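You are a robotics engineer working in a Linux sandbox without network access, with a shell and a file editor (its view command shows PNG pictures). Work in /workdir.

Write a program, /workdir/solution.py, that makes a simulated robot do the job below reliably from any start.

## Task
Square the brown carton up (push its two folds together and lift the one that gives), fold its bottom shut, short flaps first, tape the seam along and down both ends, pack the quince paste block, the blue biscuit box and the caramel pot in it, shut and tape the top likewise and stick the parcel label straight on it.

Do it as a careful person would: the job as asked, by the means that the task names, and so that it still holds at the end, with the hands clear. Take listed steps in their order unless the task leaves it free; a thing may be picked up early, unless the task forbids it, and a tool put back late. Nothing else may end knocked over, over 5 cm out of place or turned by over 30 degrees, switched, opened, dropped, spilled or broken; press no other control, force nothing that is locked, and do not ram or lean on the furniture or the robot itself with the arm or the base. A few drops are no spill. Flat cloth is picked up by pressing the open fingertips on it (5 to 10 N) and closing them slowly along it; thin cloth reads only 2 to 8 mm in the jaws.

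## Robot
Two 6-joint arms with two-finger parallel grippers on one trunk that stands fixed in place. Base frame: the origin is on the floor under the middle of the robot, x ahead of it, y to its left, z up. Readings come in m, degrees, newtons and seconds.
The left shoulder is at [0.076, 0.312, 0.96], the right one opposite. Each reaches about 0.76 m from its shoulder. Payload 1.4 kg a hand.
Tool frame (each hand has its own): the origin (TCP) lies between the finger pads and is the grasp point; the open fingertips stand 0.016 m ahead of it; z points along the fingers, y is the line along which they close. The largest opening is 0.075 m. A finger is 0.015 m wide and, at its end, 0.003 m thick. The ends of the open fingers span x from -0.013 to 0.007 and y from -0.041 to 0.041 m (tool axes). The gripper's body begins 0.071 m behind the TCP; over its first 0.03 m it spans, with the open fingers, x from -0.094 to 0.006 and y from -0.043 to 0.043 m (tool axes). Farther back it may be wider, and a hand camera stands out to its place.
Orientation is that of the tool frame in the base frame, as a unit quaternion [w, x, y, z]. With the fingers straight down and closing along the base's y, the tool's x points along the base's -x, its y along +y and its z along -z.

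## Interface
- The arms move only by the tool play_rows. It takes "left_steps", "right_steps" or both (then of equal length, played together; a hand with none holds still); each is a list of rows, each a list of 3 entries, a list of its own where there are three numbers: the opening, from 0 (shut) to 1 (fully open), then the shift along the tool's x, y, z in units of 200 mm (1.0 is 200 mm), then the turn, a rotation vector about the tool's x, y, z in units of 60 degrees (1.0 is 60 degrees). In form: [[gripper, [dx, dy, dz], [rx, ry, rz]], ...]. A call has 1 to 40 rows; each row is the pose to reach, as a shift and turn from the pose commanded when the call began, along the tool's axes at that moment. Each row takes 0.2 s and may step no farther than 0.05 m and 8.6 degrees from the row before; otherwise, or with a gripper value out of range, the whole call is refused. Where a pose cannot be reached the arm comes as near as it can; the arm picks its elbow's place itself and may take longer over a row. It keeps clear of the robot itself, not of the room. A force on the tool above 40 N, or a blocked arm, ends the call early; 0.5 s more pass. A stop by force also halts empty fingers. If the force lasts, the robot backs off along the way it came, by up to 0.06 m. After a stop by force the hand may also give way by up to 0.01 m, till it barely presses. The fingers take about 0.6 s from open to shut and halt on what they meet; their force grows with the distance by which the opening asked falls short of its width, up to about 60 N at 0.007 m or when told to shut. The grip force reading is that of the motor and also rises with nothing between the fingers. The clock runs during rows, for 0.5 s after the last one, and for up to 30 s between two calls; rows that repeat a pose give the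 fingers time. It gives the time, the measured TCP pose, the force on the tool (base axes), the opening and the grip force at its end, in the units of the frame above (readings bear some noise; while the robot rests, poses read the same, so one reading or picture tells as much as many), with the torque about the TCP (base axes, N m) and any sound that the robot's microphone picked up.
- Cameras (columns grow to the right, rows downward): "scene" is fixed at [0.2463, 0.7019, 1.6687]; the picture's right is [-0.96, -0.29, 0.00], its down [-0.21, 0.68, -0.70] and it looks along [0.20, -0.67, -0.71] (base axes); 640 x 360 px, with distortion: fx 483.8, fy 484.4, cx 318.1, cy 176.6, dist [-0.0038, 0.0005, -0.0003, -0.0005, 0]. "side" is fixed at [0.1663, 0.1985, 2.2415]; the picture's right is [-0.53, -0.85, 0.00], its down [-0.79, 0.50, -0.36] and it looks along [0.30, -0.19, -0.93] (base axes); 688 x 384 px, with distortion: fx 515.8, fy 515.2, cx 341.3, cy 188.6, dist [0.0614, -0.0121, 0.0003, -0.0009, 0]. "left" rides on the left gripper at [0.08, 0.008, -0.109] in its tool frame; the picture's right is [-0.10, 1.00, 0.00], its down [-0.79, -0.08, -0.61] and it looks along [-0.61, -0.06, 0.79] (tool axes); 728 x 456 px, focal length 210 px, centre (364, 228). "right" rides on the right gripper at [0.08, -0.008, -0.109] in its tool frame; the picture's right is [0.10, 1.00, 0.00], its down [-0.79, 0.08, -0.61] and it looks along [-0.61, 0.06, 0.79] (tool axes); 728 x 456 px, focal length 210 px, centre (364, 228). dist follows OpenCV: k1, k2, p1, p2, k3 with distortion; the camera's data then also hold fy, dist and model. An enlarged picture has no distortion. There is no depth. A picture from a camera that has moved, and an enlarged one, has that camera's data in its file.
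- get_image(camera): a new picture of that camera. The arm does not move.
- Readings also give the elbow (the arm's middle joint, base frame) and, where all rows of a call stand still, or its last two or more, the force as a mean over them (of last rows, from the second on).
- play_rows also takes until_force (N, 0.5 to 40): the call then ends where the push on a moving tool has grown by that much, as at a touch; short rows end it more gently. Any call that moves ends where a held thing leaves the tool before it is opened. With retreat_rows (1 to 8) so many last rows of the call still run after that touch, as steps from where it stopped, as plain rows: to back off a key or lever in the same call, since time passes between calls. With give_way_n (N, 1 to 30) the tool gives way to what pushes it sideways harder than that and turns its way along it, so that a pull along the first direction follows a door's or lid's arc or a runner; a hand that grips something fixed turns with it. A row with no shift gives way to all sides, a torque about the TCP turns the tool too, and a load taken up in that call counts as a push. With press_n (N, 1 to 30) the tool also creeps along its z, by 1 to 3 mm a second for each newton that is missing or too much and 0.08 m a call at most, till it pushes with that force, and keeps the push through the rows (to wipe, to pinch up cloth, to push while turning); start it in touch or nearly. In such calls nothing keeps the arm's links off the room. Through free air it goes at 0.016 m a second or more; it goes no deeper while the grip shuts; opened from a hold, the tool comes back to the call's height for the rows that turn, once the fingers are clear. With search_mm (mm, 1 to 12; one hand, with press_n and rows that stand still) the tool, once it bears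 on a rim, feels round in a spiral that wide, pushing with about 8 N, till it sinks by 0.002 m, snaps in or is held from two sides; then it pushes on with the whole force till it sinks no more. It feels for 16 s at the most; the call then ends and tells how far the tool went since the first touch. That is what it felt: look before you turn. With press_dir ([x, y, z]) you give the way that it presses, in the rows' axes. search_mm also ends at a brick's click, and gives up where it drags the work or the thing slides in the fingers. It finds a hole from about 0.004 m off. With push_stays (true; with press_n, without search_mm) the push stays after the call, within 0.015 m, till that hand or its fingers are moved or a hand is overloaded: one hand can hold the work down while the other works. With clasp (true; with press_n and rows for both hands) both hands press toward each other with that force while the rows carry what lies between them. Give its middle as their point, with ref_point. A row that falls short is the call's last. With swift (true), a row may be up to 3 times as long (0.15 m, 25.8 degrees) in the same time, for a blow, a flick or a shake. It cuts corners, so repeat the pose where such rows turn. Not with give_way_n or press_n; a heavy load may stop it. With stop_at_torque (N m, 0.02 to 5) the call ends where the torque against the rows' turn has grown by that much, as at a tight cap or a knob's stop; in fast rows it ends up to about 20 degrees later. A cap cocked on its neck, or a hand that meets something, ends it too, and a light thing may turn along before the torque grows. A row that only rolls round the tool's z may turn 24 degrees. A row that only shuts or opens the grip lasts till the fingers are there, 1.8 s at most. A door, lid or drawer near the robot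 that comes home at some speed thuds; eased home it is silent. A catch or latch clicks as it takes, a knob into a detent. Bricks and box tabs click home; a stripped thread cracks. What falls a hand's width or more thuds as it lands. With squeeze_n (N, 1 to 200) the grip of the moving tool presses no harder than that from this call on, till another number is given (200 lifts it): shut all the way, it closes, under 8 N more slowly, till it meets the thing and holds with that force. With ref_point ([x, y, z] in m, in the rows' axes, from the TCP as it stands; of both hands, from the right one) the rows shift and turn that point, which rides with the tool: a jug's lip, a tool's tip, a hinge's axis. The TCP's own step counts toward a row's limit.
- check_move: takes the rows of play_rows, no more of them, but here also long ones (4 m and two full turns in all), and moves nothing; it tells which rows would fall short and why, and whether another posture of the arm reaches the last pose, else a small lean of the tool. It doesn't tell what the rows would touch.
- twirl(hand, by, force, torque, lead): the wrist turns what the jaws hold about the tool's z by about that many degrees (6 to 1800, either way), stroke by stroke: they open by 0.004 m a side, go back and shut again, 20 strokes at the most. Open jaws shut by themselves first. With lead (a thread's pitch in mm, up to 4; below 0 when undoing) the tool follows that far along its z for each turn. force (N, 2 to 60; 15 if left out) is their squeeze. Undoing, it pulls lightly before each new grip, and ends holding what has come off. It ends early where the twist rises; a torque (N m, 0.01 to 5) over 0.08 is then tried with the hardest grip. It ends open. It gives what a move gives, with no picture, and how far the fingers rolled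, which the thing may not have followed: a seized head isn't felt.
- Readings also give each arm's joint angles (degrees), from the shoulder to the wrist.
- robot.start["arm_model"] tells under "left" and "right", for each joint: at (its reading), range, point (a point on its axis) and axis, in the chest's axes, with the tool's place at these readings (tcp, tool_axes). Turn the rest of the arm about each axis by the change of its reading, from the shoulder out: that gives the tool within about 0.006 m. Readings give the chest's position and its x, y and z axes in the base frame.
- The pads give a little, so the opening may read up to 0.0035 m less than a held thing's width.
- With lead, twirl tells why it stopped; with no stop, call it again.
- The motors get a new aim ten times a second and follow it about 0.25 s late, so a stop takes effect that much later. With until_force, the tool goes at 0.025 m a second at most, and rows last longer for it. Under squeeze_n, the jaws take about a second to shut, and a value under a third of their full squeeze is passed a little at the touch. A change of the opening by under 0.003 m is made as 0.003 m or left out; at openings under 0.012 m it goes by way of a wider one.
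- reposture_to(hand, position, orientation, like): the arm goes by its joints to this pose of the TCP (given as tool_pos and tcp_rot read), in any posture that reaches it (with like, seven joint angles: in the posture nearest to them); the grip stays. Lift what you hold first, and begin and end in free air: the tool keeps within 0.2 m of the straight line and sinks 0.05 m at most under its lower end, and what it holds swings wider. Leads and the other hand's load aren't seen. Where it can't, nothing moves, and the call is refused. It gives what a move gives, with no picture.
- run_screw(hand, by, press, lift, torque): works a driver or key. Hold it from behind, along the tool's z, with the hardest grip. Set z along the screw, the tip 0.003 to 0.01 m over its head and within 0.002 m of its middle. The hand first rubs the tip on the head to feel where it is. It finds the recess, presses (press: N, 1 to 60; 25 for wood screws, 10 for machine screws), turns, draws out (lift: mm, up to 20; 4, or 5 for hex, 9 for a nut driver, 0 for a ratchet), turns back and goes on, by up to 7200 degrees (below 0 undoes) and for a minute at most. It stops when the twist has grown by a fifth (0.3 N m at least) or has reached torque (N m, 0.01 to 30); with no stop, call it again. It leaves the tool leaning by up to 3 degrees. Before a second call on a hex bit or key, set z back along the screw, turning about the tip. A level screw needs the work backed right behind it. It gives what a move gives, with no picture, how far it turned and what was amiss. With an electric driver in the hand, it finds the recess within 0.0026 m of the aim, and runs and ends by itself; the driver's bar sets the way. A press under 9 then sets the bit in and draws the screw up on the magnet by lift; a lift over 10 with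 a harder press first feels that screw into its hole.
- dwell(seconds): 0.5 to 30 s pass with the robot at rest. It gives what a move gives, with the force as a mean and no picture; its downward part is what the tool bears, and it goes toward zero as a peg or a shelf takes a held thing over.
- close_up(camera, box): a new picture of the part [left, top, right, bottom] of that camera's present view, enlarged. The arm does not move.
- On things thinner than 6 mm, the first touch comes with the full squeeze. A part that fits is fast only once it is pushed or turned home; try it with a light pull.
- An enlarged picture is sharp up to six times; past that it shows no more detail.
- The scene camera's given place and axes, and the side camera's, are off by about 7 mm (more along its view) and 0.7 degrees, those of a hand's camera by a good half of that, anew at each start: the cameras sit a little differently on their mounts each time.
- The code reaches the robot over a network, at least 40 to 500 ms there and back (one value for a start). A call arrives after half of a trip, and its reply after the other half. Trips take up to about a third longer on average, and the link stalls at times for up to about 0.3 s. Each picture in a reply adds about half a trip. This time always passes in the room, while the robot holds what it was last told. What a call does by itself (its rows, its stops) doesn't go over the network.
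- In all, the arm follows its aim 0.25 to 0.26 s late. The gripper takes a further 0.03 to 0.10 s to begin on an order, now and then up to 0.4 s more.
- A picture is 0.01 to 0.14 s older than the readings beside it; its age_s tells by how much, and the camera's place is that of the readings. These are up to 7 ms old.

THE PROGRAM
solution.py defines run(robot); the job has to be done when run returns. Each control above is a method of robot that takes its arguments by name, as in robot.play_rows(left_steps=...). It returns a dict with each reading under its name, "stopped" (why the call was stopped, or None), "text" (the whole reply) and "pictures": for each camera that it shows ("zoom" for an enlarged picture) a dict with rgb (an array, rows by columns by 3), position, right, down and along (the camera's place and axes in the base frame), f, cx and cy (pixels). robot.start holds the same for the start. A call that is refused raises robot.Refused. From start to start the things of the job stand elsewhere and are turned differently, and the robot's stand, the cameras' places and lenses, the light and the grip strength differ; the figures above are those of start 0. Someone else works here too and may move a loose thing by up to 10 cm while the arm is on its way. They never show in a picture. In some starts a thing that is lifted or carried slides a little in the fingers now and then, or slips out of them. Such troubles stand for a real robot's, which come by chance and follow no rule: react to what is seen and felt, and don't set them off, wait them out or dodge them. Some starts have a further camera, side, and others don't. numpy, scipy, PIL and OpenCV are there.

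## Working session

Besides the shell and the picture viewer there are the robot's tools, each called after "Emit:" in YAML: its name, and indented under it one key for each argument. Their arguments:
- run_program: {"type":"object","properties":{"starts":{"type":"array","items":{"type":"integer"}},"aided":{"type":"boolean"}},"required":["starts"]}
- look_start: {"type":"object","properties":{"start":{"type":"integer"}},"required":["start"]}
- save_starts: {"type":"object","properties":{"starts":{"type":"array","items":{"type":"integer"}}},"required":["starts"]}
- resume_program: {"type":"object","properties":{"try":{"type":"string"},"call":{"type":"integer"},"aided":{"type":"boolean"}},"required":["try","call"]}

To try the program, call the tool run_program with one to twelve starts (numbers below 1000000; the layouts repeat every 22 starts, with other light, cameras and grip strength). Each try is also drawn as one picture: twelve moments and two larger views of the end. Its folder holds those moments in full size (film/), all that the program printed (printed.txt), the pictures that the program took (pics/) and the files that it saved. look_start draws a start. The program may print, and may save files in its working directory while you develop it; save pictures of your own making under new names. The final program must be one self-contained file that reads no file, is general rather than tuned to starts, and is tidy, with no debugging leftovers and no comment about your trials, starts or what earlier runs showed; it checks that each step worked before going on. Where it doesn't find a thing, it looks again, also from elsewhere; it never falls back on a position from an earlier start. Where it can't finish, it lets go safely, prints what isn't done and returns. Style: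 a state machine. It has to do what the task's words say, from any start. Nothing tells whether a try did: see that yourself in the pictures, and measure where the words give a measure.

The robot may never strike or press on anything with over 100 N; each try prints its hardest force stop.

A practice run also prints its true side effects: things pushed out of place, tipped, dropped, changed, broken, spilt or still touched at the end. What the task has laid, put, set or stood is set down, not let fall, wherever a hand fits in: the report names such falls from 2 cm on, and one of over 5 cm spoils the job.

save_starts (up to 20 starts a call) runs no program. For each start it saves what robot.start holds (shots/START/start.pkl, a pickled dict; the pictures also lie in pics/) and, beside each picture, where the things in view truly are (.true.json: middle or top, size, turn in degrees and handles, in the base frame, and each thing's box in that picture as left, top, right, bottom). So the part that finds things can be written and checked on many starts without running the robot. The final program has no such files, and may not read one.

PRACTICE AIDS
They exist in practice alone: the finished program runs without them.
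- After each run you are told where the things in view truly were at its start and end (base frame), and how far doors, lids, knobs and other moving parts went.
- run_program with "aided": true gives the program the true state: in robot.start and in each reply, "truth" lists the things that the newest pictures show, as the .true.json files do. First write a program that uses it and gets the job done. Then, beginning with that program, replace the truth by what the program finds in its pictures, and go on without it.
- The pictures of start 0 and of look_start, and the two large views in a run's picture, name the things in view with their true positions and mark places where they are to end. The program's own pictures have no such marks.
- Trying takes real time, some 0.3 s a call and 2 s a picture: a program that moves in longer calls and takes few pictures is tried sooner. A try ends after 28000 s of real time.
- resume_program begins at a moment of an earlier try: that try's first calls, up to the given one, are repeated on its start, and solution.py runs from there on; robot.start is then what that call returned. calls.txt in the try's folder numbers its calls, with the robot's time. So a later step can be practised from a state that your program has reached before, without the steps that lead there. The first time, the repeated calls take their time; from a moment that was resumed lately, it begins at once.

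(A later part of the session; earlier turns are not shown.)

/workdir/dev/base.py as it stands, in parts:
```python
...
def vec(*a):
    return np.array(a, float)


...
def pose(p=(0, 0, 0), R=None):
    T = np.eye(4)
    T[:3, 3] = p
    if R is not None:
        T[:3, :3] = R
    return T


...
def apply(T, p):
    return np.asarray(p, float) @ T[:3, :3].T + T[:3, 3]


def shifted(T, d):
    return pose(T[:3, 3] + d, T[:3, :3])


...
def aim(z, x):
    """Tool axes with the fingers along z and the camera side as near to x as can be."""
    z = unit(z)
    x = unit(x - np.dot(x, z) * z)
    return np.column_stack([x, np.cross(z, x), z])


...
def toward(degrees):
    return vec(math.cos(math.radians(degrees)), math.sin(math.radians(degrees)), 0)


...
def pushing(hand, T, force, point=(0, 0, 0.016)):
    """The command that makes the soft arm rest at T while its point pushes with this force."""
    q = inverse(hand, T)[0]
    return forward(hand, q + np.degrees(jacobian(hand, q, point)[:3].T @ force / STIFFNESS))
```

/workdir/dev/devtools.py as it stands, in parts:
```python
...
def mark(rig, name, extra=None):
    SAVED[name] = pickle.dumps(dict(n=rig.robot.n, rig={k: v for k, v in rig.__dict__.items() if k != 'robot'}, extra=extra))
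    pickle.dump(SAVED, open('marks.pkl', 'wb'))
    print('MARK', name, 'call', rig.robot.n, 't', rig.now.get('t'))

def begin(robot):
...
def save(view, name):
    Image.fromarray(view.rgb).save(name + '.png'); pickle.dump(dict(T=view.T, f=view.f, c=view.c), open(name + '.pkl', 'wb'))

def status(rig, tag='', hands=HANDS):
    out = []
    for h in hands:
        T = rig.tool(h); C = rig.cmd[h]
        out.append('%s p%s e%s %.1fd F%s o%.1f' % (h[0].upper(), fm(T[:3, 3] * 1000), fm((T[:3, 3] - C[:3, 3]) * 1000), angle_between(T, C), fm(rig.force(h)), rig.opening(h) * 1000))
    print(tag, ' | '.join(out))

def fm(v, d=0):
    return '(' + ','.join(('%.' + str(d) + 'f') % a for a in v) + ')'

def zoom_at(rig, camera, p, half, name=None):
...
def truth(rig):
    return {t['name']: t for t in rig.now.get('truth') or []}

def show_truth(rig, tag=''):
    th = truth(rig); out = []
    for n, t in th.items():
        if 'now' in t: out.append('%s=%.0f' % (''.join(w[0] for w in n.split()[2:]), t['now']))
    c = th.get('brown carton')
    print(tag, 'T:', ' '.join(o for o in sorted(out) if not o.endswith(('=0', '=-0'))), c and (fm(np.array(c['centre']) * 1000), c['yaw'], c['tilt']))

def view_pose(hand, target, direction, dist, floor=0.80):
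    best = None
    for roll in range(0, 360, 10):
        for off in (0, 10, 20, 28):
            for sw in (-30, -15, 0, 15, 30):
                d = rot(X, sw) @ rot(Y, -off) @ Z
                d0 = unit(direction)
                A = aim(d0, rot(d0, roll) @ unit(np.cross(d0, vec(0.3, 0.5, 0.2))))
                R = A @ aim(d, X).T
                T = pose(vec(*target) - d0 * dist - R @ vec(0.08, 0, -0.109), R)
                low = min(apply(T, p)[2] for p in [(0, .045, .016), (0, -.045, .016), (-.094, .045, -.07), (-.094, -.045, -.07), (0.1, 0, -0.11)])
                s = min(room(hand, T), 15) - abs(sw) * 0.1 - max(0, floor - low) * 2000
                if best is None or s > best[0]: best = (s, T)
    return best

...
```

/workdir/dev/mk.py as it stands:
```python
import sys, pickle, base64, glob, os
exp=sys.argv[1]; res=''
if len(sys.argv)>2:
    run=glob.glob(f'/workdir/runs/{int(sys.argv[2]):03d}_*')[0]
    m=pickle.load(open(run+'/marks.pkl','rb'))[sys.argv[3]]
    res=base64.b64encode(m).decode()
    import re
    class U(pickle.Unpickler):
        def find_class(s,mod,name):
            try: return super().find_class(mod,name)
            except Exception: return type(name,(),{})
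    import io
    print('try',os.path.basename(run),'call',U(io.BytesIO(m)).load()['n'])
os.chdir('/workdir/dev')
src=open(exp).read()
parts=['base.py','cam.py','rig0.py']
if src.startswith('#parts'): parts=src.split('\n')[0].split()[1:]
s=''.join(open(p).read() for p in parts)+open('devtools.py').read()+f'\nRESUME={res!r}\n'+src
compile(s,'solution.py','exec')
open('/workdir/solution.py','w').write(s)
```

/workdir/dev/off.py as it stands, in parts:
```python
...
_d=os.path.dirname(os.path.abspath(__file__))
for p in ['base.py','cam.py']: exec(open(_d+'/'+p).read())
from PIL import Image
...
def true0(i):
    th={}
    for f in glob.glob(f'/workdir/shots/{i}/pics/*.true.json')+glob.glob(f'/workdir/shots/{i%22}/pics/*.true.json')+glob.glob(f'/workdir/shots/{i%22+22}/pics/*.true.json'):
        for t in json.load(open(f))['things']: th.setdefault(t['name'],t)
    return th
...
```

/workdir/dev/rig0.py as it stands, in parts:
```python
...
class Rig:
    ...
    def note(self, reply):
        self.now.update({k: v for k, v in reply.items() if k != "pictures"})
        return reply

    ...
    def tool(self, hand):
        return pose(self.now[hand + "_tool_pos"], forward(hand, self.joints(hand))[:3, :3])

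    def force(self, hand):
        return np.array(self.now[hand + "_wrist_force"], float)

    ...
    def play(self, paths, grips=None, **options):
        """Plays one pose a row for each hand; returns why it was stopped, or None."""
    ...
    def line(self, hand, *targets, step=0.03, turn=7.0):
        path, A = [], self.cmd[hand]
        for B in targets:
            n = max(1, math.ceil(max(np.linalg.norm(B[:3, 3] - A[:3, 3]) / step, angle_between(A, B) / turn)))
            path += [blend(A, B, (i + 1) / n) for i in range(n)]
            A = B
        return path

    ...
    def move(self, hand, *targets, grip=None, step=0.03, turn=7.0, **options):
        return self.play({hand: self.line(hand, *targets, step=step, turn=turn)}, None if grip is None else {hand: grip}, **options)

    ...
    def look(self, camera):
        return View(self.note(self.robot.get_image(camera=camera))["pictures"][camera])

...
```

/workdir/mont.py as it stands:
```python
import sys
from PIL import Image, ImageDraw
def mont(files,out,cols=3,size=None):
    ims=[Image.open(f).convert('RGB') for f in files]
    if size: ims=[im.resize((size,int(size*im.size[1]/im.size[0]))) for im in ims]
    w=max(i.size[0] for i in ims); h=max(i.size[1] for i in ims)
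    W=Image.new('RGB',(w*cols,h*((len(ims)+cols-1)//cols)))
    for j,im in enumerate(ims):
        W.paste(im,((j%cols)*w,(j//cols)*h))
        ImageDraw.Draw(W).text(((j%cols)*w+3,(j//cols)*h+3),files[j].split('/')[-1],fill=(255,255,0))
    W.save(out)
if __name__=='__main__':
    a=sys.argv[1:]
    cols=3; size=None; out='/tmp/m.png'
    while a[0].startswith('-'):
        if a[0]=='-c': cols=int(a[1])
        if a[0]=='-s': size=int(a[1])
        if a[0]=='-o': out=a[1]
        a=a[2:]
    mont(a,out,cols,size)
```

```bash
cd /workdir/dev && cat > e5.py <<'E'
def wall(rig):
    th=truth(rig)
    for n in ('left','right'):
        if f'brown carton {n} wall' in th: return th[f'brown carton {n} wall']['now']
def run(robot):
    rig,_=begin(robot)
    rig.play({'left':rig.line('left',shifted(rig.tool('left'),0.01*Y+0.05*Z)),'right':rig.line('right',shifted(rig.tool('right'),-0.01*Y+0.05*Z))})
    for tl,tr,wl,wr in [(30,36,0,0.012),(36,45,0,0.008),(25,45,0,0.012)]:
        rig.look('side'); th=truth(rig); b=th['brown carton left wall']; ax=-vec(*b['axis']); ax[2]=0; ey=np.cross(Z,ax)
        lf=vec(*b['centre'])+0.07*ey; lf[2]=0.74; rf=lf-0.35*ey
        RL=aim(-math.tan(math.radians(tl))*ey-Z,-ax); RR=aim(math.tan(math.radians(tr))*ey-Z,-ax)
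        pl=vec(0,0.003+wl/2,0.016); pr=vec(0,-0.003-wr/2,0.016)
        L=pose(lf+0.003*ey-RL@pl,RL); R=pose(rf-0.010*ey-RR@pr,RR)
        rig.play({'left':rig.line('left',shifted(L,0.015*ey+0.03*Z),shifted(L,0.015*ey-0.008*Z)),'right':rig.line('right',shifted(R,-0.015*ey+0.03*Z),shifted(R,-0.015*ey-0.008*Z))},{'left':wl/0.075,'right':wr/0.075})
        rig.play({'left':rig.line('left',shifted(L,-0.012*ey-0.012*Z),step=0.005),'right':rig.line('right',shifted(R,0.012*ey-0.012*Z),step=0.005)})
        L=rig.tool('left'); R=rig.tool('right'); status(rig)
        out=[]
        for F in (8,14,20,26,31,36):
            rig.play({'left':rig.line('left',pushing('left',L,-F*ey-5*Z),step=0.008),'right':rig.line('right',pushing('right',R,F*ey-4*Z),step=0.008)})
            out.append((wall(rig),round((apply(rig.tool('left'),pl)[2]-0.74)*1000),round((apply(rig.tool('right'),pr)[2]-0.74)*1000)))
            if F==14: zoom_at(rig,'right',rf,0.03,'r%d'%tl); zoom_at(rig,'left',lf,0.03,'l%d'%tl)
            if wall(rig)>5 or abs(rig.force('right')[1])<F/2: break
        status(rig)
        if wall(rig)<5:
          for dz in (0.0,0.01):
            rig.play({'right':rig.line('right',pushing('right',shifted(R,dz*Z),34*ey+2*Z),step=0.008)}); out.append((wall(rig),round((apply(rig.tool('right'),pr)[2]-0.74)*1000)))
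        print(tl,tr,out); status(rig); show_truth(rig)
        if wall(rig)>5: break
        rig.play({'left':rig.line('left',shifted(L,0.01*ey),shifted(L,0.015*ey+0.03*Z)),'right':rig.line('right',shifted(R,-0.012*ey),shifted(R,-0.015*ey+0.03*Z))})
    save(rig.look('side'),'s')
E
python3 mk.py e5.py 7 down
```

```text
try 007_start13 call 7
```

Emit:
resume_program:
  try: "007_start13"
  call: 7
  aided: true

```text
start 13: the program ran to its end; ended at 36 s after 16 calls; force stops 1, the hardest at 40 N; side effects: gal carton right is still touched; gal carton left is still touched; picture: runs/011_start13/film.png
truly, at the start (base frame, m): brown carton middle [0.475, -0.08, 0.742], turned -90.0 degrees; quince paste block middle [0.361, 0.182, 0.758], turned -178.0 degrees; brown carton inside top [0.43, -0.08, 0.813], turned -90.0 degrees; blue biscuit box middle [0.61, 0.275, 0.761], turned -114.0 degrees; caramel pot middle [0.45, 0.358, 0.764], turned 125.0 degrees; parcel label middle [0.665, 0.11, 0.815], turned -90.0 degrees; brown carton front bottom flap middle [0.389, -0.08, 0.742], turned to 0.0 degrees (shut 90.0, open 0.0); brown carton left bottom flap middle [0.393, -0.045, 0.748], turned to 0.0 degrees (shut 90.0, open 0.0); brown carton back bottom flap middle [0.389, -0.22, 0.751], turned to 0.0 degrees (shut 90.0, open 0.0); brown carton right bottom flap middle [0.393, -0.255, 0.744], turned to -0.0 degrees (shut 90.0, open 0.0); brown carton left wall middle [0.475, -0.045, 0.748], turned to 2.0 degrees (shut 90.0, open 0.0); brown carton back wall middle [0.475, -0.22, 0.751], turned to 178.0 degrees (shut 90.0, open 0.0); brown carton right wall middle [0.475, -0.255, 0.744], turned to 2.0 degrees (shut 90.0, open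 0.0); brown carton left top flap middle [0.557, -0.045, 0.748], turned to 0.0 degrees (shut 90.0, open 0.0); brown carton front top flap middle [0.561, -0.08, 0.742], turned to 0.0 degrees (shut 90.0, open 0.0); brown carton back top flap middle [0.561, -0.22, 0.751], turned to 0.0 degrees (shut 90.0, open 0.0)
truly, at the end (base frame, m): brown carton middle [0.469, 0.022, 0.742], turned -96.0 degrees; quince paste block middle [0.361, 0.182, 0.758], turned -178.0 degrees; brown carton inside top [0.424, 0.025, 0.814], turned -96.0 degrees; blue biscuit box middle [0.61, 0.275, 0.761], turned -114.0 degrees; caramel pot middle [0.45, 0.358, 0.764], turned 125.0 degrees; parcel label middle [0.665, 0.11, 0.815], turned -90.0 degrees; brown carton left wall middle [0.477, 0.102, 0.811], turned to 68.4 degrees (shut 90.0, open 0.0); brown carton right wall middle [0.456, -0.111, 0.808], turned to 68.4 degrees (shut 90.0, open 0.0); brown carton left top flap middle [0.559, 0.094, 0.811], turned to 0.0 degrees (shut 90.0, open 0.0); brown carton left bottom flap middle [0.395, 0.11, 0.811], turned to 0.0 degrees (shut 90.0, open 0.0); brown carton right bottom flap middle [0.374, -0.103, 0.808], turned to -0.0 degrees (shut 90.0, open 0.0); brown carton right top flap middle [0.538, -0.119, 0.808], turned to -0.0 degrees (shut 90.0, open 0.0); brown carton back wall middle [0.464, -0.03, 0.876], turned to 111.6 degrees (shut 90.0, open 0.0); brown carton front top flap middle [0.555, 0.013, 0.742], turned to 0.0 degrees (shut 90.0, open 0.0); brown carton front bottom flap middle [0.383, 0.03, 0.742], turned to 0.0 degrees (shut 90.0, open 0.0); brown carton back bottom flap middle [0.378, -0.022, 0.876], turned to 0.0 degrees (shut 90.0, open 0.0)
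truly, parts that move: brown carton front bottom flap turns from 90 (shut) to 0 (open) degrees: 0 at the start, 0 to 0 on the way, 0 at the end; brown carton left bottom flap turns from 90 (shut) to 0 (open) degrees: 0 at the start, 0 to 0 on the way, 0 at the end; brown carton back bottom flap turns from 90 (shut) to 0 (open) degrees: 0 at the start, 0 to 0 on the way, 0 at the end; brown carton right bottom flap turns from 90 (shut) to 0 (open) degrees: -0 at the start, -0 to -0 on the way, -0 at the end; brown carton left wall turns from 90 (shut) to 0 (open) degrees: 2 at the start, 2 to 68.4 on the way, 68.4 at the end; brown carton back wall turns from 90 (shut) to 0 (open) degrees: 178 at the start, 111.6 to 178 on the way, 111.6 at the end; brown carton right wall turns from 90 (shut) to 0 (open) degrees: 2 at the start, 2 to 68.4 on the way, 68.4 at the end; brown carton left top flap turns from 90 (shut) to 0 (open) degrees: 0 at the start, 0 to 0 on the way, 0 at the end
 L p(481,114,754) e(5,17,10) 2.3d F(-2,5,6) o0.0 | R p(455,-270,755) e(3,-19,9) 2.1d F(-1,-9,6) o12.6
   [call 20 play_rows] stopped in row 4 (right hand): the force on the tool passed its limit at 40 N (the readings are from after the stop); the commanded pose is now the measured one
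 L p(477,108,755) e(0,0,0) 0.0d F(2,-1,-0) o0.0 | R p(454,-267,756) e(0,0,0) 0.0d F(-5,0,2) o10.2
30 36 [(2.0, -1, -2), (2.0, -1, -2), (2.0, 0, -1), (2.0, 0, -1), (2.0, 0, -3), (68.1, 114), (68.4, 114)]
 L p(485,135,755) e(8,27,-0) 3.5d F(2,9,5) o0.0 | R p(444,-148,868) e(11,-3,28) 7.9d F(-1,-2,4) o13.3
 T: bw=112 lw=68 rw=68 ('(469,22,742)', -96.0, 0)
```

```bash
cd /workdir; cat runs/011*/calls.txt | tail -8; python3 mont.py -s 560 runs/011*/{l30,r30,s}.png
```

```text
16 25.2 s get_image
17 25.4 s close_up
18 27.3 s play_rows
19 29.0 s play_rows
20 30.5 s play_rows
21 35.0 s play_rows
22 36.0 s play_rows
23 36.2 s get_image
```

View /tmp/m.png

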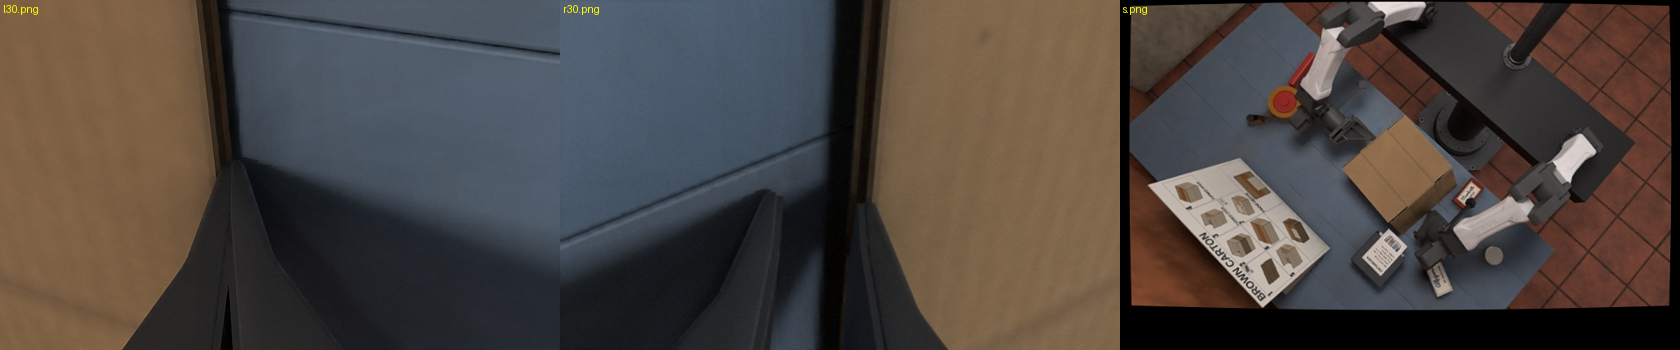

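```bash
cd /workdir
cd dev && cat >> devtools.py <<'E'
def wall(rig):
    th=truth(rig)
    for n in ('left','right'):
        if f'brown carton {n} wall' in th: return th[f'brown carton {n} wall']['now']
    return 180-th['brown carton back wall']['now']
E
cat > e6.py <<'E'
def run(robot):
    rig,_=begin(robot)
    rig.grip={'left':0,'right':0.16}
    ey=toward(86); ax=toward(-4)
    L=rig.tool('left'); R=rig.tool('right')
    pl=vec(0,0.003,0.016); pr=vec(0,-0.009,0.016)
    rig.look('side')
    for F,dz in ((5,0),(8,0.002),(8,0.006),(11,0.006),(14,0.006),(17,0.006),(20,0.006),(24,0.006),(28,0.006)):
        rig.play({'left':rig.line('left',pushing('left',L,-F*ey-4*Z),step=0.008),'right':rig.line('right',pushing('right',shifted(R,dz*Z),F*ey+0.5*Z),step=0.008)})
        status(rig,str((F,wall(rig),truth(rig).get('brown carton',{}).get('tilt'))))
        if wall(rig)>5: break
    rig.look('side'); th=truth(rig); b=th['brown carton left wall']; c=vec(*th['brown carton']['centre']); ey=toward(th['brown carton']['yaw']+180)
    hinge=c-0.105*ey; RR=R[:3,:3]
    def at(a,r=0.125): return pose(hinge+r*(-math.cos(math.radians(a))*ey+math.sin(math.radians(a))*Z)-0.004*ey-RR@vec(0,0.009,0.016),RR)
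    rig.move('left',shifted(rig.tool('left'),-0.005*ey-0.008*Z))
    for a in (60,80,90,100,110):
        rig.move('right',*[at(x) for x in np.arange(min(wall(rig),a-1),a+0.1,1)[::-5][::-1]],step=0.01); w=wall(rig); status(rig,'a%d w%.1f'%(a,w))
        if a in (60,90,110):
            rig.move('right',shifted(rig.cmd['right'],-0.06*ey),step=0.01); w1=wall(rig); rig.note(rig.robot.dwell(seconds=5)); print('  released',w1,wall(rig))
    mark(rig,'sq'); show_truth(rig)
    save(rig.look('side'),'s')
E
python3 mk.py e6.py
```

```text
(no output)
```

Emit:
resume_program:
  try: "011_start13"
  call: 20
  aided: true

```text
start 13: the program crashed; ended at 37 s after 7 calls; force stops 1, the hardest at 40 N; side effects: gal carton is still touched; gal carton back is still touched; picture: runs/012_start13/film.png
truly, at the start (base frame, m): brown carton middle [0.475, -0.08, 0.742], turned -90.0 degrees; quince paste block middle [0.361, 0.182, 0.758], turned -178.0 degrees; brown carton inside top [0.43, -0.08, 0.813], turned -90.0 degrees; blue biscuit box middle [0.61, 0.275, 0.761], turned -114.0 degrees; caramel pot middle [0.45, 0.358, 0.764], turned 125.0 degrees; parcel label middle [0.665, 0.11, 0.815], turned -90.0 degrees; brown carton front bottom flap middle [0.389, -0.08, 0.742], turned to 0.0 degrees (shut 90.0, open 0.0); brown carton left bottom flap middle [0.393, -0.045, 0.748], turned to 0.0 degrees (shut 90.0, open 0.0); brown carton back bottom flap middle [0.389, -0.22, 0.751], turned to 0.0 degrees (shut 90.0, open 0.0); brown carton right bottom flap middle [0.393, -0.255, 0.744], turned to -0.0 degrees (shut 90.0, open 0.0); brown carton left wall middle [0.475, -0.045, 0.748], turned to 2.0 degrees (shut 90.0, open 0.0);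 brown carton back wall middle [0.475, -0.22, 0.751], turned to 178.0 degrees (shut 90.0, open 0.0); brown carton right wall middle [0.475, -0.255, 0.744], turned to 2.0 degrees (shut 90.0, open 0.0); brown carton left top flap middle [0.557, -0.045, 0.748], turned to 0.0 degrees (shut 90.0, open 0.0); brown carton front top flap middle [0.561, -0.08, 0.742], turned to 0.0 degrees (shut 90.0, open 0.0); brown carton back top flap middle [0.561, -0.22, 0.751], turned to 0.0 degrees (shut 90.0, open 0.0)
truly, at the end (base frame, m): quince paste block middle [0.361, 0.182, 0.758], turned -178.0 degrees; brown carton inside top [0.423, -0.005, 0.814], turned -93.0 degrees; blue biscuit box middle [0.61, 0.275, 0.761], turned -114.0 degrees; caramel pot middle [0.45, 0.358, 0.764], turned 125.0 degrees; parcel label middle [0.665, 0.11, 0.815], turned -90.0 degrees; brown carton left wall middle [0.47, 0.028, 0.752], turned to 5.2 degrees (shut 90.0, open 0.0); brown carton right wall middle [0.459, -0.182, 0.748], turned to 5.2 degrees (shut 90.0, open 0.0); brown carton left top flap middle [0.552, 0.024, 0.752], turned to 0.0 degrees (shut 90.0, open 0.0); brown carton left bottom flap middle [0.387, 0.032, 0.752], turned to 0.0 degrees (shut 90.0, open 0.0); brown carton right top flap middle [0.541, -0.186, 0.748], turned to -0.0 degrees (shut 90.0, open 0.0); brown carton back wall middle [0.461, -0.146, 0.758], turned to 174.8 degrees (shut 90.0, open 0.0); brown carton right bottom flap middle [0.377, -0.178, 0.748], turned to -0.0 degrees (shut 90.0, open 0.0); brown carton front top flap middle [0.554, -0.011, 0.742], turned to 0.0 degrees (shut 90.0, open 0.0); brown carton front bottom flap middle [0.382, -0.003, 0.742], turned to 0.0 degrees (shut 90.0, open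 0.0); brown carton back top flap middle [0.547, -0.151, 0.758], turned to 0.0 degrees (shut 90.0, open 0.0); brown carton back bottom flap middle [0.375, -0.142, 0.758], turned to 0.0 degrees (shut 90.0, open 0.0)
truly, parts that move: brown carton front bottom flap turns from 90 (shut) to 0 (open) degrees: 0 at the start, 0 to 0 on the way, 0 at the end; brown carton left bottom flap turns from 90 (shut) to 0 (open) degrees: 0 at the start, 0 to 0 on the way, 0 at the end; brown carton back bottom flap turns from 90 (shut) to 0 (open) degrees: 0 at the start, 0 to 0 on the way, 0 at the end; brown carton right bottom flap turns from 90 (shut) to 0 (open) degrees: -0 at the start, -0 to -0 on the way, -0 at the end; brown carton left wall turns from 90 (shut) to 0 (open) degrees: 2 at the start, 2 to 5.2 on the way, 5.2 at the end; brown carton back wall turns from 90 (shut) to 0 (open) degrees: 178 at the start, 174.8 to 178 on the way, 174.8 at the end; brown carton right wall turns from 90 (shut) to 0 (open) degrees: 2 at the start, 2 to 5.2 on the way, 5.2 at the end; brown carton left top flap turns from 90 (shut) to 0 (open) degrees: 0 at the start, 0 to 0 on the way, 0 at the end
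(5, 2.0, None) L p(476,106,755) e(6,16,6) 2.2d F(5,8,5) o0.0 | R p(456,-265,758) e(3,-19,-7) 3.5d F(-3,-6,1) o12.6
(8, 2.0, None) L p(475,106,754) e(7,29,0) 4.7d F(0,10,5) o0.0 | R p(457,-264,760) e(6,-30,-12) 5.7d F(-4,-6,1) o12.5
(8, 2.0, None) L p(475,106,754) e(7,29,0) 4.8d F(-1,9,4) o0.0 | R p(456,-264,761) e(5,-30,-15) 5.7d F(4,-10,-2) o12.5
(11, 3.8, None) L p(475,105,755) e(9,42,-5) 7.5d F(1,12,6) o0.0 | R p(457,-262,763) e(8,-40,-18) 8.2d F(3,-13,-2) o12.3
(14, 5.2, None) L p(475,104,755) e(12,55,-11) 10.1d F(1,17,3) o0.0 | R p(457,-261,764) e(9,-51,-23) 10.7d F(-1,-15,-1) o12.0
Traceback (most recent call last):
  File "solution.py", line 401, in run
    rig.look('side'); th=truth(rig); b=th['brown carton left wall']; c=vec(*th['brown carton']['centre']); ey=toward(th['brown carton']['yaw']+180)
                                                                            ~~^^^^^^^^^^^^^^^^
KeyError: 'brown carton'
```

```bash
cd /workdir/dev && cat > model.py <<'E'

# ---------------------------------------------------------------- the carton
# Carton frame: origin in the middle of the squared tube, x from bottom to top, y from the right
# wall to the left one, z from the front wall (which lies on the table at first) to the back one.

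TABLE = 0.74
LONG, SHORT, HIGH, CARD = 0.21, 0.14, 0.101, 0.0035
FLAP, SLOT = 0.071, 0.004
WALLS = ("front", "left", "back", "right")
FLAPS = [(wall, end) for end in ("bottom", "top") for wall in WALLS]


def wall_frame(wall, square=90.0):
    """Middle of a wall's inner face, its direction round the tube, its outward normal and its length."""
    a = math.radians(square)
    up = vec(0, -math.cos(a), math.sin(a))
    foot = vec(0, 0, -SHORT / 2)
    if wall in ("front", "back"):
        return (foot, Y, -Z, LONG) if wall == "front" else (foot + SHORT * up, Y, Z, LONG)
    s = 1 if wall == "left" else -1
    return foot + s * LONG / 2 * Y + SHORT / 2 * up, up, s * vec(0, math.sin(a), math.cos(a)), SHORT


def flap_frame(wall, end, angle, square=90.0):
    """Middle of a flap's hinge, the hinge's direction, the way to its edge, its outer normal and its width."""
    middle, along, out, length = wall_frame(wall, square)
    axis = X if end == "top" else -X
    hinge = middle + out * CARD / 2 + axis * (HIGH / 2 - (0 if length == LONG else 0.004))
    c, s = math.cos(math.radians(angle)), math.sin(math.radians(angle))
    return hinge, along, c * axis - s * out, c * out + s * axis, length - 2 * SLOT
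E
python3 - <<'E'
s=open('devtools.py').read()
i=s.index('def show_truth'); j=s.index('def view_pose')
s=s[:i]+'''def true_carton(th, square=None):
    if not isinstance(th, dict): th = truth(th)
    for n in ('left', 'right', 'back'):
        t = th.get(f'brown carton {n} wall')
        if t: square = t['now'] if n != 'back' else 180 - t['now']
    if square is None: square = 90
    A, B, fl = [], [], {}
    for n, t in th.items():
        w = n.split()
        if n == 'brown carton': A.append(vec(0, 0, -0.07175)); B.append(t['centre'])
        elif n.endswith('wall'):
            m, _, o, _ = wall_frame(w[2], square); A.append(m + o * CARD / 2); B.append(t['centre'])
        elif n.endswith('flap'):
            h, _, d, _, _ = flap_frame(w[2], w[3], t['now'], square); A += [h, h + d * FLAP / 2]; B += [t['pivot'], t['centre']]; fl[w[2], w[3]] = t['now']
    A, B = np.array(A), np.array(B)
    if len(A) < 3: return None, square, fl
    R = Rotation.align_vectors(B - B.mean(0), A - A.mean(0))[0].as_matrix()
    T = pose(B.mean(0) - R @ A.mean(0), R)
    true_carton.res = np.abs(apply(T, A) - B).max()
    return T, square, fl

def show_truth(rig, tag=''):
    T, sq, fl = true_carton(rig)
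    if T is None: print(tag, 'T: ?'); return
    print(tag, 'T: sq%.1f' % sq, ' '.join('%s%s=%.0f' % (k[0][0], k[1][0], v) for k, v in sorted(fl.items()) if abs(v) > 0.9), 'p' + fm(T[:3, 3] * 1000), 'x' + fm(T[:3, 0], 2), 'y' + fm(T[:3, 1], 2))

'''+s[j:]
open('devtools.py','w').write(s)
s=open('mk.py').read().replace("'cam.py','rig0.py'","'cam.py','model.py','rig0.py'"); open('mk.py','w').write(s)
s=open('off.py').read().replace("['base.py','cam.py']","['base.py','cam.py','model.py','devtools.py']"); open('off.py','w').write(s)
s=open('e6.py').read()
s=s.replace("""th=truth(rig); b=th['brown carton left wall']; c=vec(*th['brown carton']['centre']); ey=toward(th['brown carton']['yaw']+180)
    hinge=c-0.105*ey""","""C=true_carton(rig)[0]; ey=C[:3,1]; hinge=apply(C,(0,-0.105,-0.07))""")
s=s.replace("""    rig.move('left',shifted(rig.tool('left'),-0.005*ey-0.008*Z))
""","""    for a,F in ((12,10),(20,6),(35,3)):
        rig.play({'left':rig.line('left',pushing('left',L,-F*ey-4*Z),step=0.008),'right':rig.line('right',pushing('right',at(a,0.138),F*ey+0.5*Z),step=0.008)}); status(rig,'a%d w%.1f'%(a,wall(rig)))
""").replace("""    for F,dz in ((5,0),(8,0.002),(8,0.006),(11,0.006),(14,0.006),(17,0.006),(20,0.006),(24,0.006),(28,0.006)):""","""    rig.robot.n=20
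    for F,dz in ((8,0.002),(14,0.008)):""")
open('e6.py','w').write(s)
E
python3 -c "
from off import *
for i in (0,12,13): print(true_carton(true0(i))[0][:3,3],true_carton.res)"; python3 mk.py e6.py
```

```text
[ 0.5108 -0.1176  0.8138] 0.0009177913343350053
[ 0.4112 -0.28    0.8138] 0.0007697998360353675
[ 0.4749 -0.08    0.8138] 0.0006375901277667628
```

Emit:
resume_program:
  try: "011_start13"
  call: 20
  aided: true

```text
start 13: the program ran to its end; ended at 108 s after 22 calls; force stops 1, the hardest at 40 N; side effects: none; picture: runs/013_start13/film.png
truly, at the start (base frame, m): brown carton middle [0.475, -0.08, 0.742], turned -90.0 degrees; quince paste block middle [0.361, 0.182, 0.758], turned -178.0 degrees; brown carton inside top [0.43, -0.08, 0.813], turned -90.0 degrees; blue biscuit box middle [0.61, 0.275, 0.761], turned -114.0 degrees; caramel pot middle [0.45, 0.358, 0.764], turned 125.0 degrees; parcel label middle [0.665, 0.11, 0.815], turned -90.0 degrees; brown carton front bottom flap middle [0.389, -0.08, 0.742], turned to 0.0 degrees (shut 90.0, open 0.0); brown carton left bottom flap middle [0.393, -0.045, 0.748], turned to 0.0 degrees (shut 90.0, open 0.0); brown carton back bottom flap middle [0.389, -0.22, 0.751], turned to 0.0 degrees (shut 90.0, open 0.0); brown carton right bottom flap middle [0.393, -0.255, 0.744], turned to -0.0 degrees (shut 90.0, open 0.0); brown carton left wall middle [0.475, -0.045, 0.748], turned to 2.0 degrees (shut 90.0, open 0.0); brown carton back wall middle [0.475, -0.22, 0.751], turned to 178.0 degrees (shut 90.0, open 0.0); brown carton right wall middle [0.475, -0.255, 0.744], turned to 2.0 degrees (shut 90.0, open 0.0); brown carton left top flap middle [0.557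, -0.045, 0.748], turned to 0.0 degrees (shut 90.0, open 0.0); brown carton front top flap middle [0.561, -0.08, 0.742], turned to 0.0 degrees (shut 90.0, open 0.0); brown carton back top flap middle [0.561, -0.22, 0.751], turned to 0.0 degrees (shut 90.0, open 0.0)
truly, at the end (base frame, m): brown carton middle [0.467, -0.022, 0.742], turned -93.0 degrees; quince paste block middle [0.361, 0.182, 0.758], turned -178.0 degrees; brown carton inside top [0.423, -0.02, 0.813], turned -93.0 degrees; blue biscuit box middle [0.61, 0.275, 0.761], turned -114.0 degrees; caramel pot middle [0.45, 0.358, 0.764], turned 125.0 degrees; parcel label middle [0.665, 0.11, 0.815], turned -90.0 degrees; brown carton left wall middle [0.469, 0.014, 0.758], turned to 10.2 degrees (shut 90.0, open 0.0); brown carton back wall middle [0.46, -0.16, 0.77], turned to 169.8 degrees (shut 90.0, open 0.0); brown carton left top flap middle [0.551, 0.01, 0.758], turned to -0.0 degrees (shut 90.0, open 0.0); brown carton left bottom flap middle [0.387, 0.018, 0.758], turned to 0.0 degrees (shut 90.0, open 0.0); brown carton right wall middle [0.458, -0.197, 0.754], turned to 10.2 degrees (shut 90.0, open 0.0); brown carton back top flap middle [0.546, -0.165, 0.77], turned to 0.0 degrees (shut 90.0, open 0.0); brown carton back bottom flap middle [0.374, -0.155, 0.77], turned to 0.0 degrees (shut 90.0, open 0.0); brown carton front top flap middle [0.553, -0.027, 0.742], turned to 0.5 degrees (shut 90.0, open 0.0); brown carton front bottom flap middle [0.381, -0.018, 0.742], turned to 0.1 degrees (shut 90.0, open 0.0); brown carton right top flap middle [0.54, -0.201, 0.754], turned to -0.0 degrees (shut 90.0, open 0.0)
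truly, parts that move: brown carton front bottom flap turns from 90 (shut) to 0 (open) degrees: 0 at the start, 0 to 0.1 on the way, 0.1 at the end; brown carton left bottom flap turns from 90 (shut) to 0 (open) degrees: 0 at the start, 0 to 0 on the way, 0 at the end; brown carton back bottom flap turns from 90 (shut) to 0 (open) degrees: 0 at the start, 0 to 0 on the way, 0 at the end; brown carton right bottom flap turns from 90 (shut) to 0 (open) degrees: -0 at the start, -0.1 to -0 on the way, -0.1 at the end; brown carton left wall turns from 90 (shut) to 0 (open) degrees: 2 at the start, 2 to 49.4 on the way, 10.2 at the end; brown carton back wall turns from 90 (shut) to 0 (open) degrees: 178 at the start, 130.6 to 178 on the way, 169.8 at the end; brown carton right wall turns from 90 (shut) to 0 (open) degrees: 2 at the start, 2 to 49.4 on the way, 10.2 at the end; brown carton left top flap turns from 90 (shut) to 0 (open) degrees: 0 at the start, 0 to 0 on the way, -0 at the end
(8, 2.0, 0) L p(476,106,755) e(7,29,0) 4.8d F(-1,11,4) o0.0 | R p(456,-264,758) e(5,-30,-14) 5.7d F(-4,-9,1) o12.5
(14, 5.7, 0) L p(475,104,755) e(12,55,-11) 10.1d F(-2,16,4) o0.0 | R p(458,-261,765) e(10,-51,-24) 10.5d F(-2,-15,1) o12.0
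a12 w7.2 L p(475,105,755) e(7,38,-4) 6.6d F(-1,12,4) o0.0 | R p(455,-262,780) e(6,-36,-19) 6.7d F(-0,-9,-2) o12.5
a20 w7.1 L p(476,106,754) e(5,20,4) 3.0d F(-0,6,4) o0.0 | R p(456,-260,800) e(3,-24,-10) 3.6d F(1,-7,1) o12.6
a35 w7.1 L p(476,107,754) e(4,7,9) 1.1d F(0,6,2) o0.0 | R p(460,-254,831) e(5,-22,-6) 2.4d F(2,-8,-0) o12.6
a60 w49.4 L p(476,107,754) e(4,7,9) 1.1d F(0,3,2) o0.0 | R p(466,-217,856) e(7,-21,-4) 2.5d F(-3,-4,2) o13.0
  released 14.2 14.2
a80 w10.7 L p(475,94,757) e(4,-6,11) 2.4d F(-0,1,1) o0.0 | R p(460,-157,877) e(-0,-1,2) 2.9d F(-1,-1,-1) o13.1
a90 w10.2 L p(476,94,757) e(4,-6,11) 2.4d F(1,1,1) o0.0 | R p(463,-134,883) e(1,-0,5) 3.2d F(-2,-1,-1) o13.1
  released 10.3 10.3
a100 w10.3 L p(475,94,757) e(4,-6,11) 2.4d F(0,0,1) o0.0 | R p(464,-113,887) e(1,-0,11) 3.2d F(1,-1,0) o13.1
a110 w10.2 L p(475,94,757) e(4,-6,11) 2.4d F(0,0,1) o0.0 | R p(465,-90,883) e(2,1,13) 3.3d F(2,-0,1) o13.1
  released 10.2 10.2
MARK sq call 40 t 107.6
 T: sq10.2  p(467,-23,814) x(1.00,-0.05,-0.00) y(0.05,1.00,0.00)
```

```bash
cd /workdir/dev && cat > e6.py <<'E'
def run(robot):
    rig,_=begin(robot); rig.robot.n=20
    rig.grip={'left':0,'right':0.16}
    L=rig.tool('left'); R=rig.tool('right')
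    rig.look('side'); C=true_carton(rig)[0]; ey=C[:3,1]; hinge=apply(C,(0,-0.105,-0.07)); RR=R[:3,:3]
    def at(a,r=0.125): return pose(hinge+r*(-math.cos(math.radians(a))*ey+math.sin(math.radians(a))*Z)-0.004*ey-RR@vec(0,0.009,0.016),RR)
    for F,dz in ((8,0.002),(14,0.008),(14,0.016),(14,0.026),(12,0.04),(8,0.06)):
        rig.play({'left':rig.line('left',pushing('left',L,-F*ey-4*Z),step=0.008),'right':rig.line('right',pushing('right',shifted(R,dz*Z+(0.14-math.sqrt(0.14**2-dz**2))*ey),F*ey+0.5*Z),step=0.008)})
        status(rig,str((F,wall(rig),round(true_carton(rig)[0][2,1],3))),['right'])
    rig.move('left',shifted(L,-0.006*ey-0.012*Z))
    for a in (45,60,75,90,100):
        rig.move('right',at(a,0.135),step=0.008); status(rig,'a%d w%.1f'%(a,wall(rig)),['right'])
    show_truth(rig); mark(rig,'sq')
    for a in (90,105,120):
        if a>90:
            rig.move('right',at(wall(rig),0.08),at(a,0.09),at(a+10,0.09),step=0.008)
        w=wall(rig); status(rig,'a%d w%.1f'%(a,w))
        rig.move('right',at(w-15,0.11),at(w-35,0.09),at(15,0.09),step=0.008); w1=wall(rig); rig.note(rig.robot.dwell(seconds=5)); print('  released',w,w1,wall(rig)); show_truth(rig)
    save(rig.look('side'),'s')
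E
python3 mk.py e6.py
```

```text
(no output)
```

Emit:
resume_program:
  try: "011_start13"
  call: 20
  aided: true

```text
start 13: the program ran to its end; ended at 90 s after 22 calls; force stops 1, the hardest at 40 N; side effects: none; picture: runs/014_start13/film.png
truly, at the start (base frame, m): brown carton middle [0.475, -0.08, 0.742], turned -90.0 degrees; quince paste block middle [0.361, 0.182, 0.758], turned -178.0 degrees; brown carton inside top [0.43, -0.08, 0.813], turned -90.0 degrees; blue biscuit box middle [0.61, 0.275, 0.761], turned -114.0 degrees; caramel pot middle [0.45, 0.358, 0.764], turned 125.0 degrees; parcel label middle [0.665, 0.11, 0.815], turned -90.0 degrees; brown carton front bottom flap middle [0.389, -0.08, 0.742], turned to 0.0 degrees (shut 90.0, open 0.0); brown carton left bottom flap middle [0.393, -0.045, 0.748], turned to 0.0 degrees (shut 90.0, open 0.0); brown carton back bottom flap middle [0.389, -0.22, 0.751], turned to 0.0 degrees (shut 90.0, open 0.0); brown carton right bottom flap middle [0.393, -0.255, 0.744], turned to -0.0 degrees (shut 90.0, open 0.0); brown carton left wall middle [0.475, -0.045, 0.748], turned to 2.0 degrees (shut 90.0, open 0.0); brown carton back wall middle [0.475, -0.22, 0.751], turned to 178.0 degrees (shut 90.0, open 0.0); brown carton right wall middle [0.475, -0.255, 0.744], turned to 2.0 degrees (shut 90.0, open 0.0); brown carton left top flap middle [0.557, -0.045, 0.748], turned to 0.0 degrees (shut 90.0, open 0.0); brown carton front top flap middle [0.561, -0.08, 0.742], turned to 0.0 degrees (shut 90.0, open 0.0); brown carton back top flap middle [0.561, -0.22, 0.751], turned to 0.0 degrees (shut 90.0, open 0.0)
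truly, at the end (base frame, m): brown carton middle [0.472, -0.027, 0.742], turned -93.0 degrees; quince paste block middle [0.361, 0.182, 0.758], turned -178.0 degrees; brown carton inside top [0.427, -0.025, 0.813], turned -93.0 degrees; blue biscuit box middle [0.61, 0.275, 0.761], turned -114.0 degrees; caramel pot middle [0.45, 0.358, 0.764], turned 125.0 degrees; parcel label middle [0.665, 0.11, 0.815], turned -90.0 degrees; brown carton right wall middle [0.466, -0.147, 0.812], turned to 78.9 degrees (shut 90.0, open 0.0); brown carton left wall middle [0.476, 0.066, 0.813], turned to 78.9 degrees (shut 90.0, open 0.0); brown carton right bottom flap middle [0.384, -0.144, 0.812], turned to -0.0 degrees (shut 90.0, open 0.0); brown carton right top flap middle [0.549, -0.151, 0.812], turned to -0.0 degrees (shut 90.0, open 0.0); brown carton left top flap middle [0.558, 0.061, 0.813], turned to 1.4 degrees (shut 90.0, open 0.0); brown carton left bottom flap middle [0.394, 0.07, 0.813], turned to 0.0 degrees (shut 90.0, open 0.0); brown carton front top flap middle [0.558, -0.031, 0.742], turned to 0.2 degrees (shut 90.0, open 0.0); brown carton front bottom flap middle [0.386, -0.023, 0.742], turned to 1.1 degrees (shut 90.0, open 0.0); brown carton back wall middle [0.471, -0.054, 0.883], turned to 101.1 degrees (shut 90.0, open 0.0); brown carton back bottom flap middle [0.384, -0.05, 0.883], turned to 0.0 degrees (shut 90.0, open 0.0)
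truly, parts that move: brown carton front bottom flap turns from 90 (shut) to 0 (open) degrees: 0 at the start, 0 to 1.1 on the way, 1.1 at the end; brown carton left bottom flap turns from 90 (shut) to 0 (open) degrees: 0 at the start, 0 to 0 on the way, 0 at the end; brown carton back bottom flap turns from 90 (shut) to 0 (open) degrees: 0 at the start, 0 to 0 on the way, 0 at the end; brown carton right bottom flap turns from 90 (shut) to 0 (open) degrees: -0 at the start, -0 to -0 on the way, -0 at the end; brown carton left wall turns from 90 (shut) to 0 (open) degrees: 2 at the start, 2 to 135 on the way, 78.9 at the end; brown carton back wall turns from 90 (shut) to 0 (open) degrees: 178 at the start, 45 to 178 on the way, 101.1 at the end; brown carton right wall turns from 90 (shut) to 0 (open) degrees: 2 at the start, 2 to 135 on the way, 78.9 at the end; brown carton left top flap turns from 90 (shut) to 0 (open) degrees: 0 at the start, 0 to 3.5 on the way, 1.4 at the end
(8, 2.0, np.float64(-0.005)) R p(456,-264,758) e(5,-30,-14) 5.7d F(2,-9,0) o12.5
(14, 6.5, np.float64(-0.0)) R p(458,-261,767) e(11,-51,-22) 10.6d F(-2,-14,1) o12.2
(14, 9.4, np.float64(0.003)) R p(458,-261,774) e(11,-52,-23) 10.4d F(-3,-12,-2) o12.2
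(14, 15.6, np.float64(-0.001)) R p(460,-257,788) e(13,-49,-19) 9.8d F(1,-14,1) o12.3
(12, 22.1, np.float64(0.003)) R p(457,-254,803) e(8,-41,-15) 7.5d F(3,-14,2) o12.5
(8, 28.0, np.float64(-0.018)) R p(456,-248,821) e(4,-28,-9) 4.0d F(3,-8,-0) o12.6
a45 w33.2 R p(457,-239,846) e(4,-10,-1) 1.6d F(2,-4,-1) o13.0
a60 w51.8 R p(458,-211,868) e(3,-10,-1) 1.7d F(-0,-4,0) o13.0
a75 w68.9 R p(458,-177,885) e(2,-8,3) 1.9d F(4,-4,0) o13.0
a90 w85.0 R p(460,-141,892) e(1,-7,5) 2.4d F(1,-2,1) o13.0
a100 w93.2 R p(464,-119,896) e(4,-8,11) 2.2d F(-2,-2,0) o13.0
 T: sq93.2  p(467,-9,818) x(1.00,-0.07,-0.02) y(0.07,1.00,-0.02)
MARK sq call 33 t 47.1
a90 w93.2 L p(477,106,754) e(-0,5,11) 1.1d F(0,4,2) o0.0 | R p(464,-119,896) e(4,-8,11) 2.2d F(-2,-2,0) o13.0
  released 93.2 22.2 11.6
 T: sq11.6  p(471,-5,814) x(1.00,-0.04,0.00) y(0.04,1.00,0.00)
a105 w96.1 L p(482,128,755) e(5,26,11) 3.3d F(0,11,4) o0.0 | R p(481,-97,885) e(20,-1,52) 8.0d F(-3,-7,12) o13.3
  released 96.1 14.1 14.1
 T: sq14.1  p(475,15,814) x(1.00,-0.03,-0.00) y(0.03,1.00,0.00)
a120 w135.0 L p(482,134,755) e(6,32,11) 5.0d F(-0,12,4) o0.0 | R p(478,-66,860) e(16,10,39) 7.1d F(2,-2,7) o13.4
  released 135.0 78.9 78.9
 T: sq78.9 fb=1 lt=1 p(472,-27,814) x(1.00,-0.05,0.00) y(0.05,1.00,0.00)
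```

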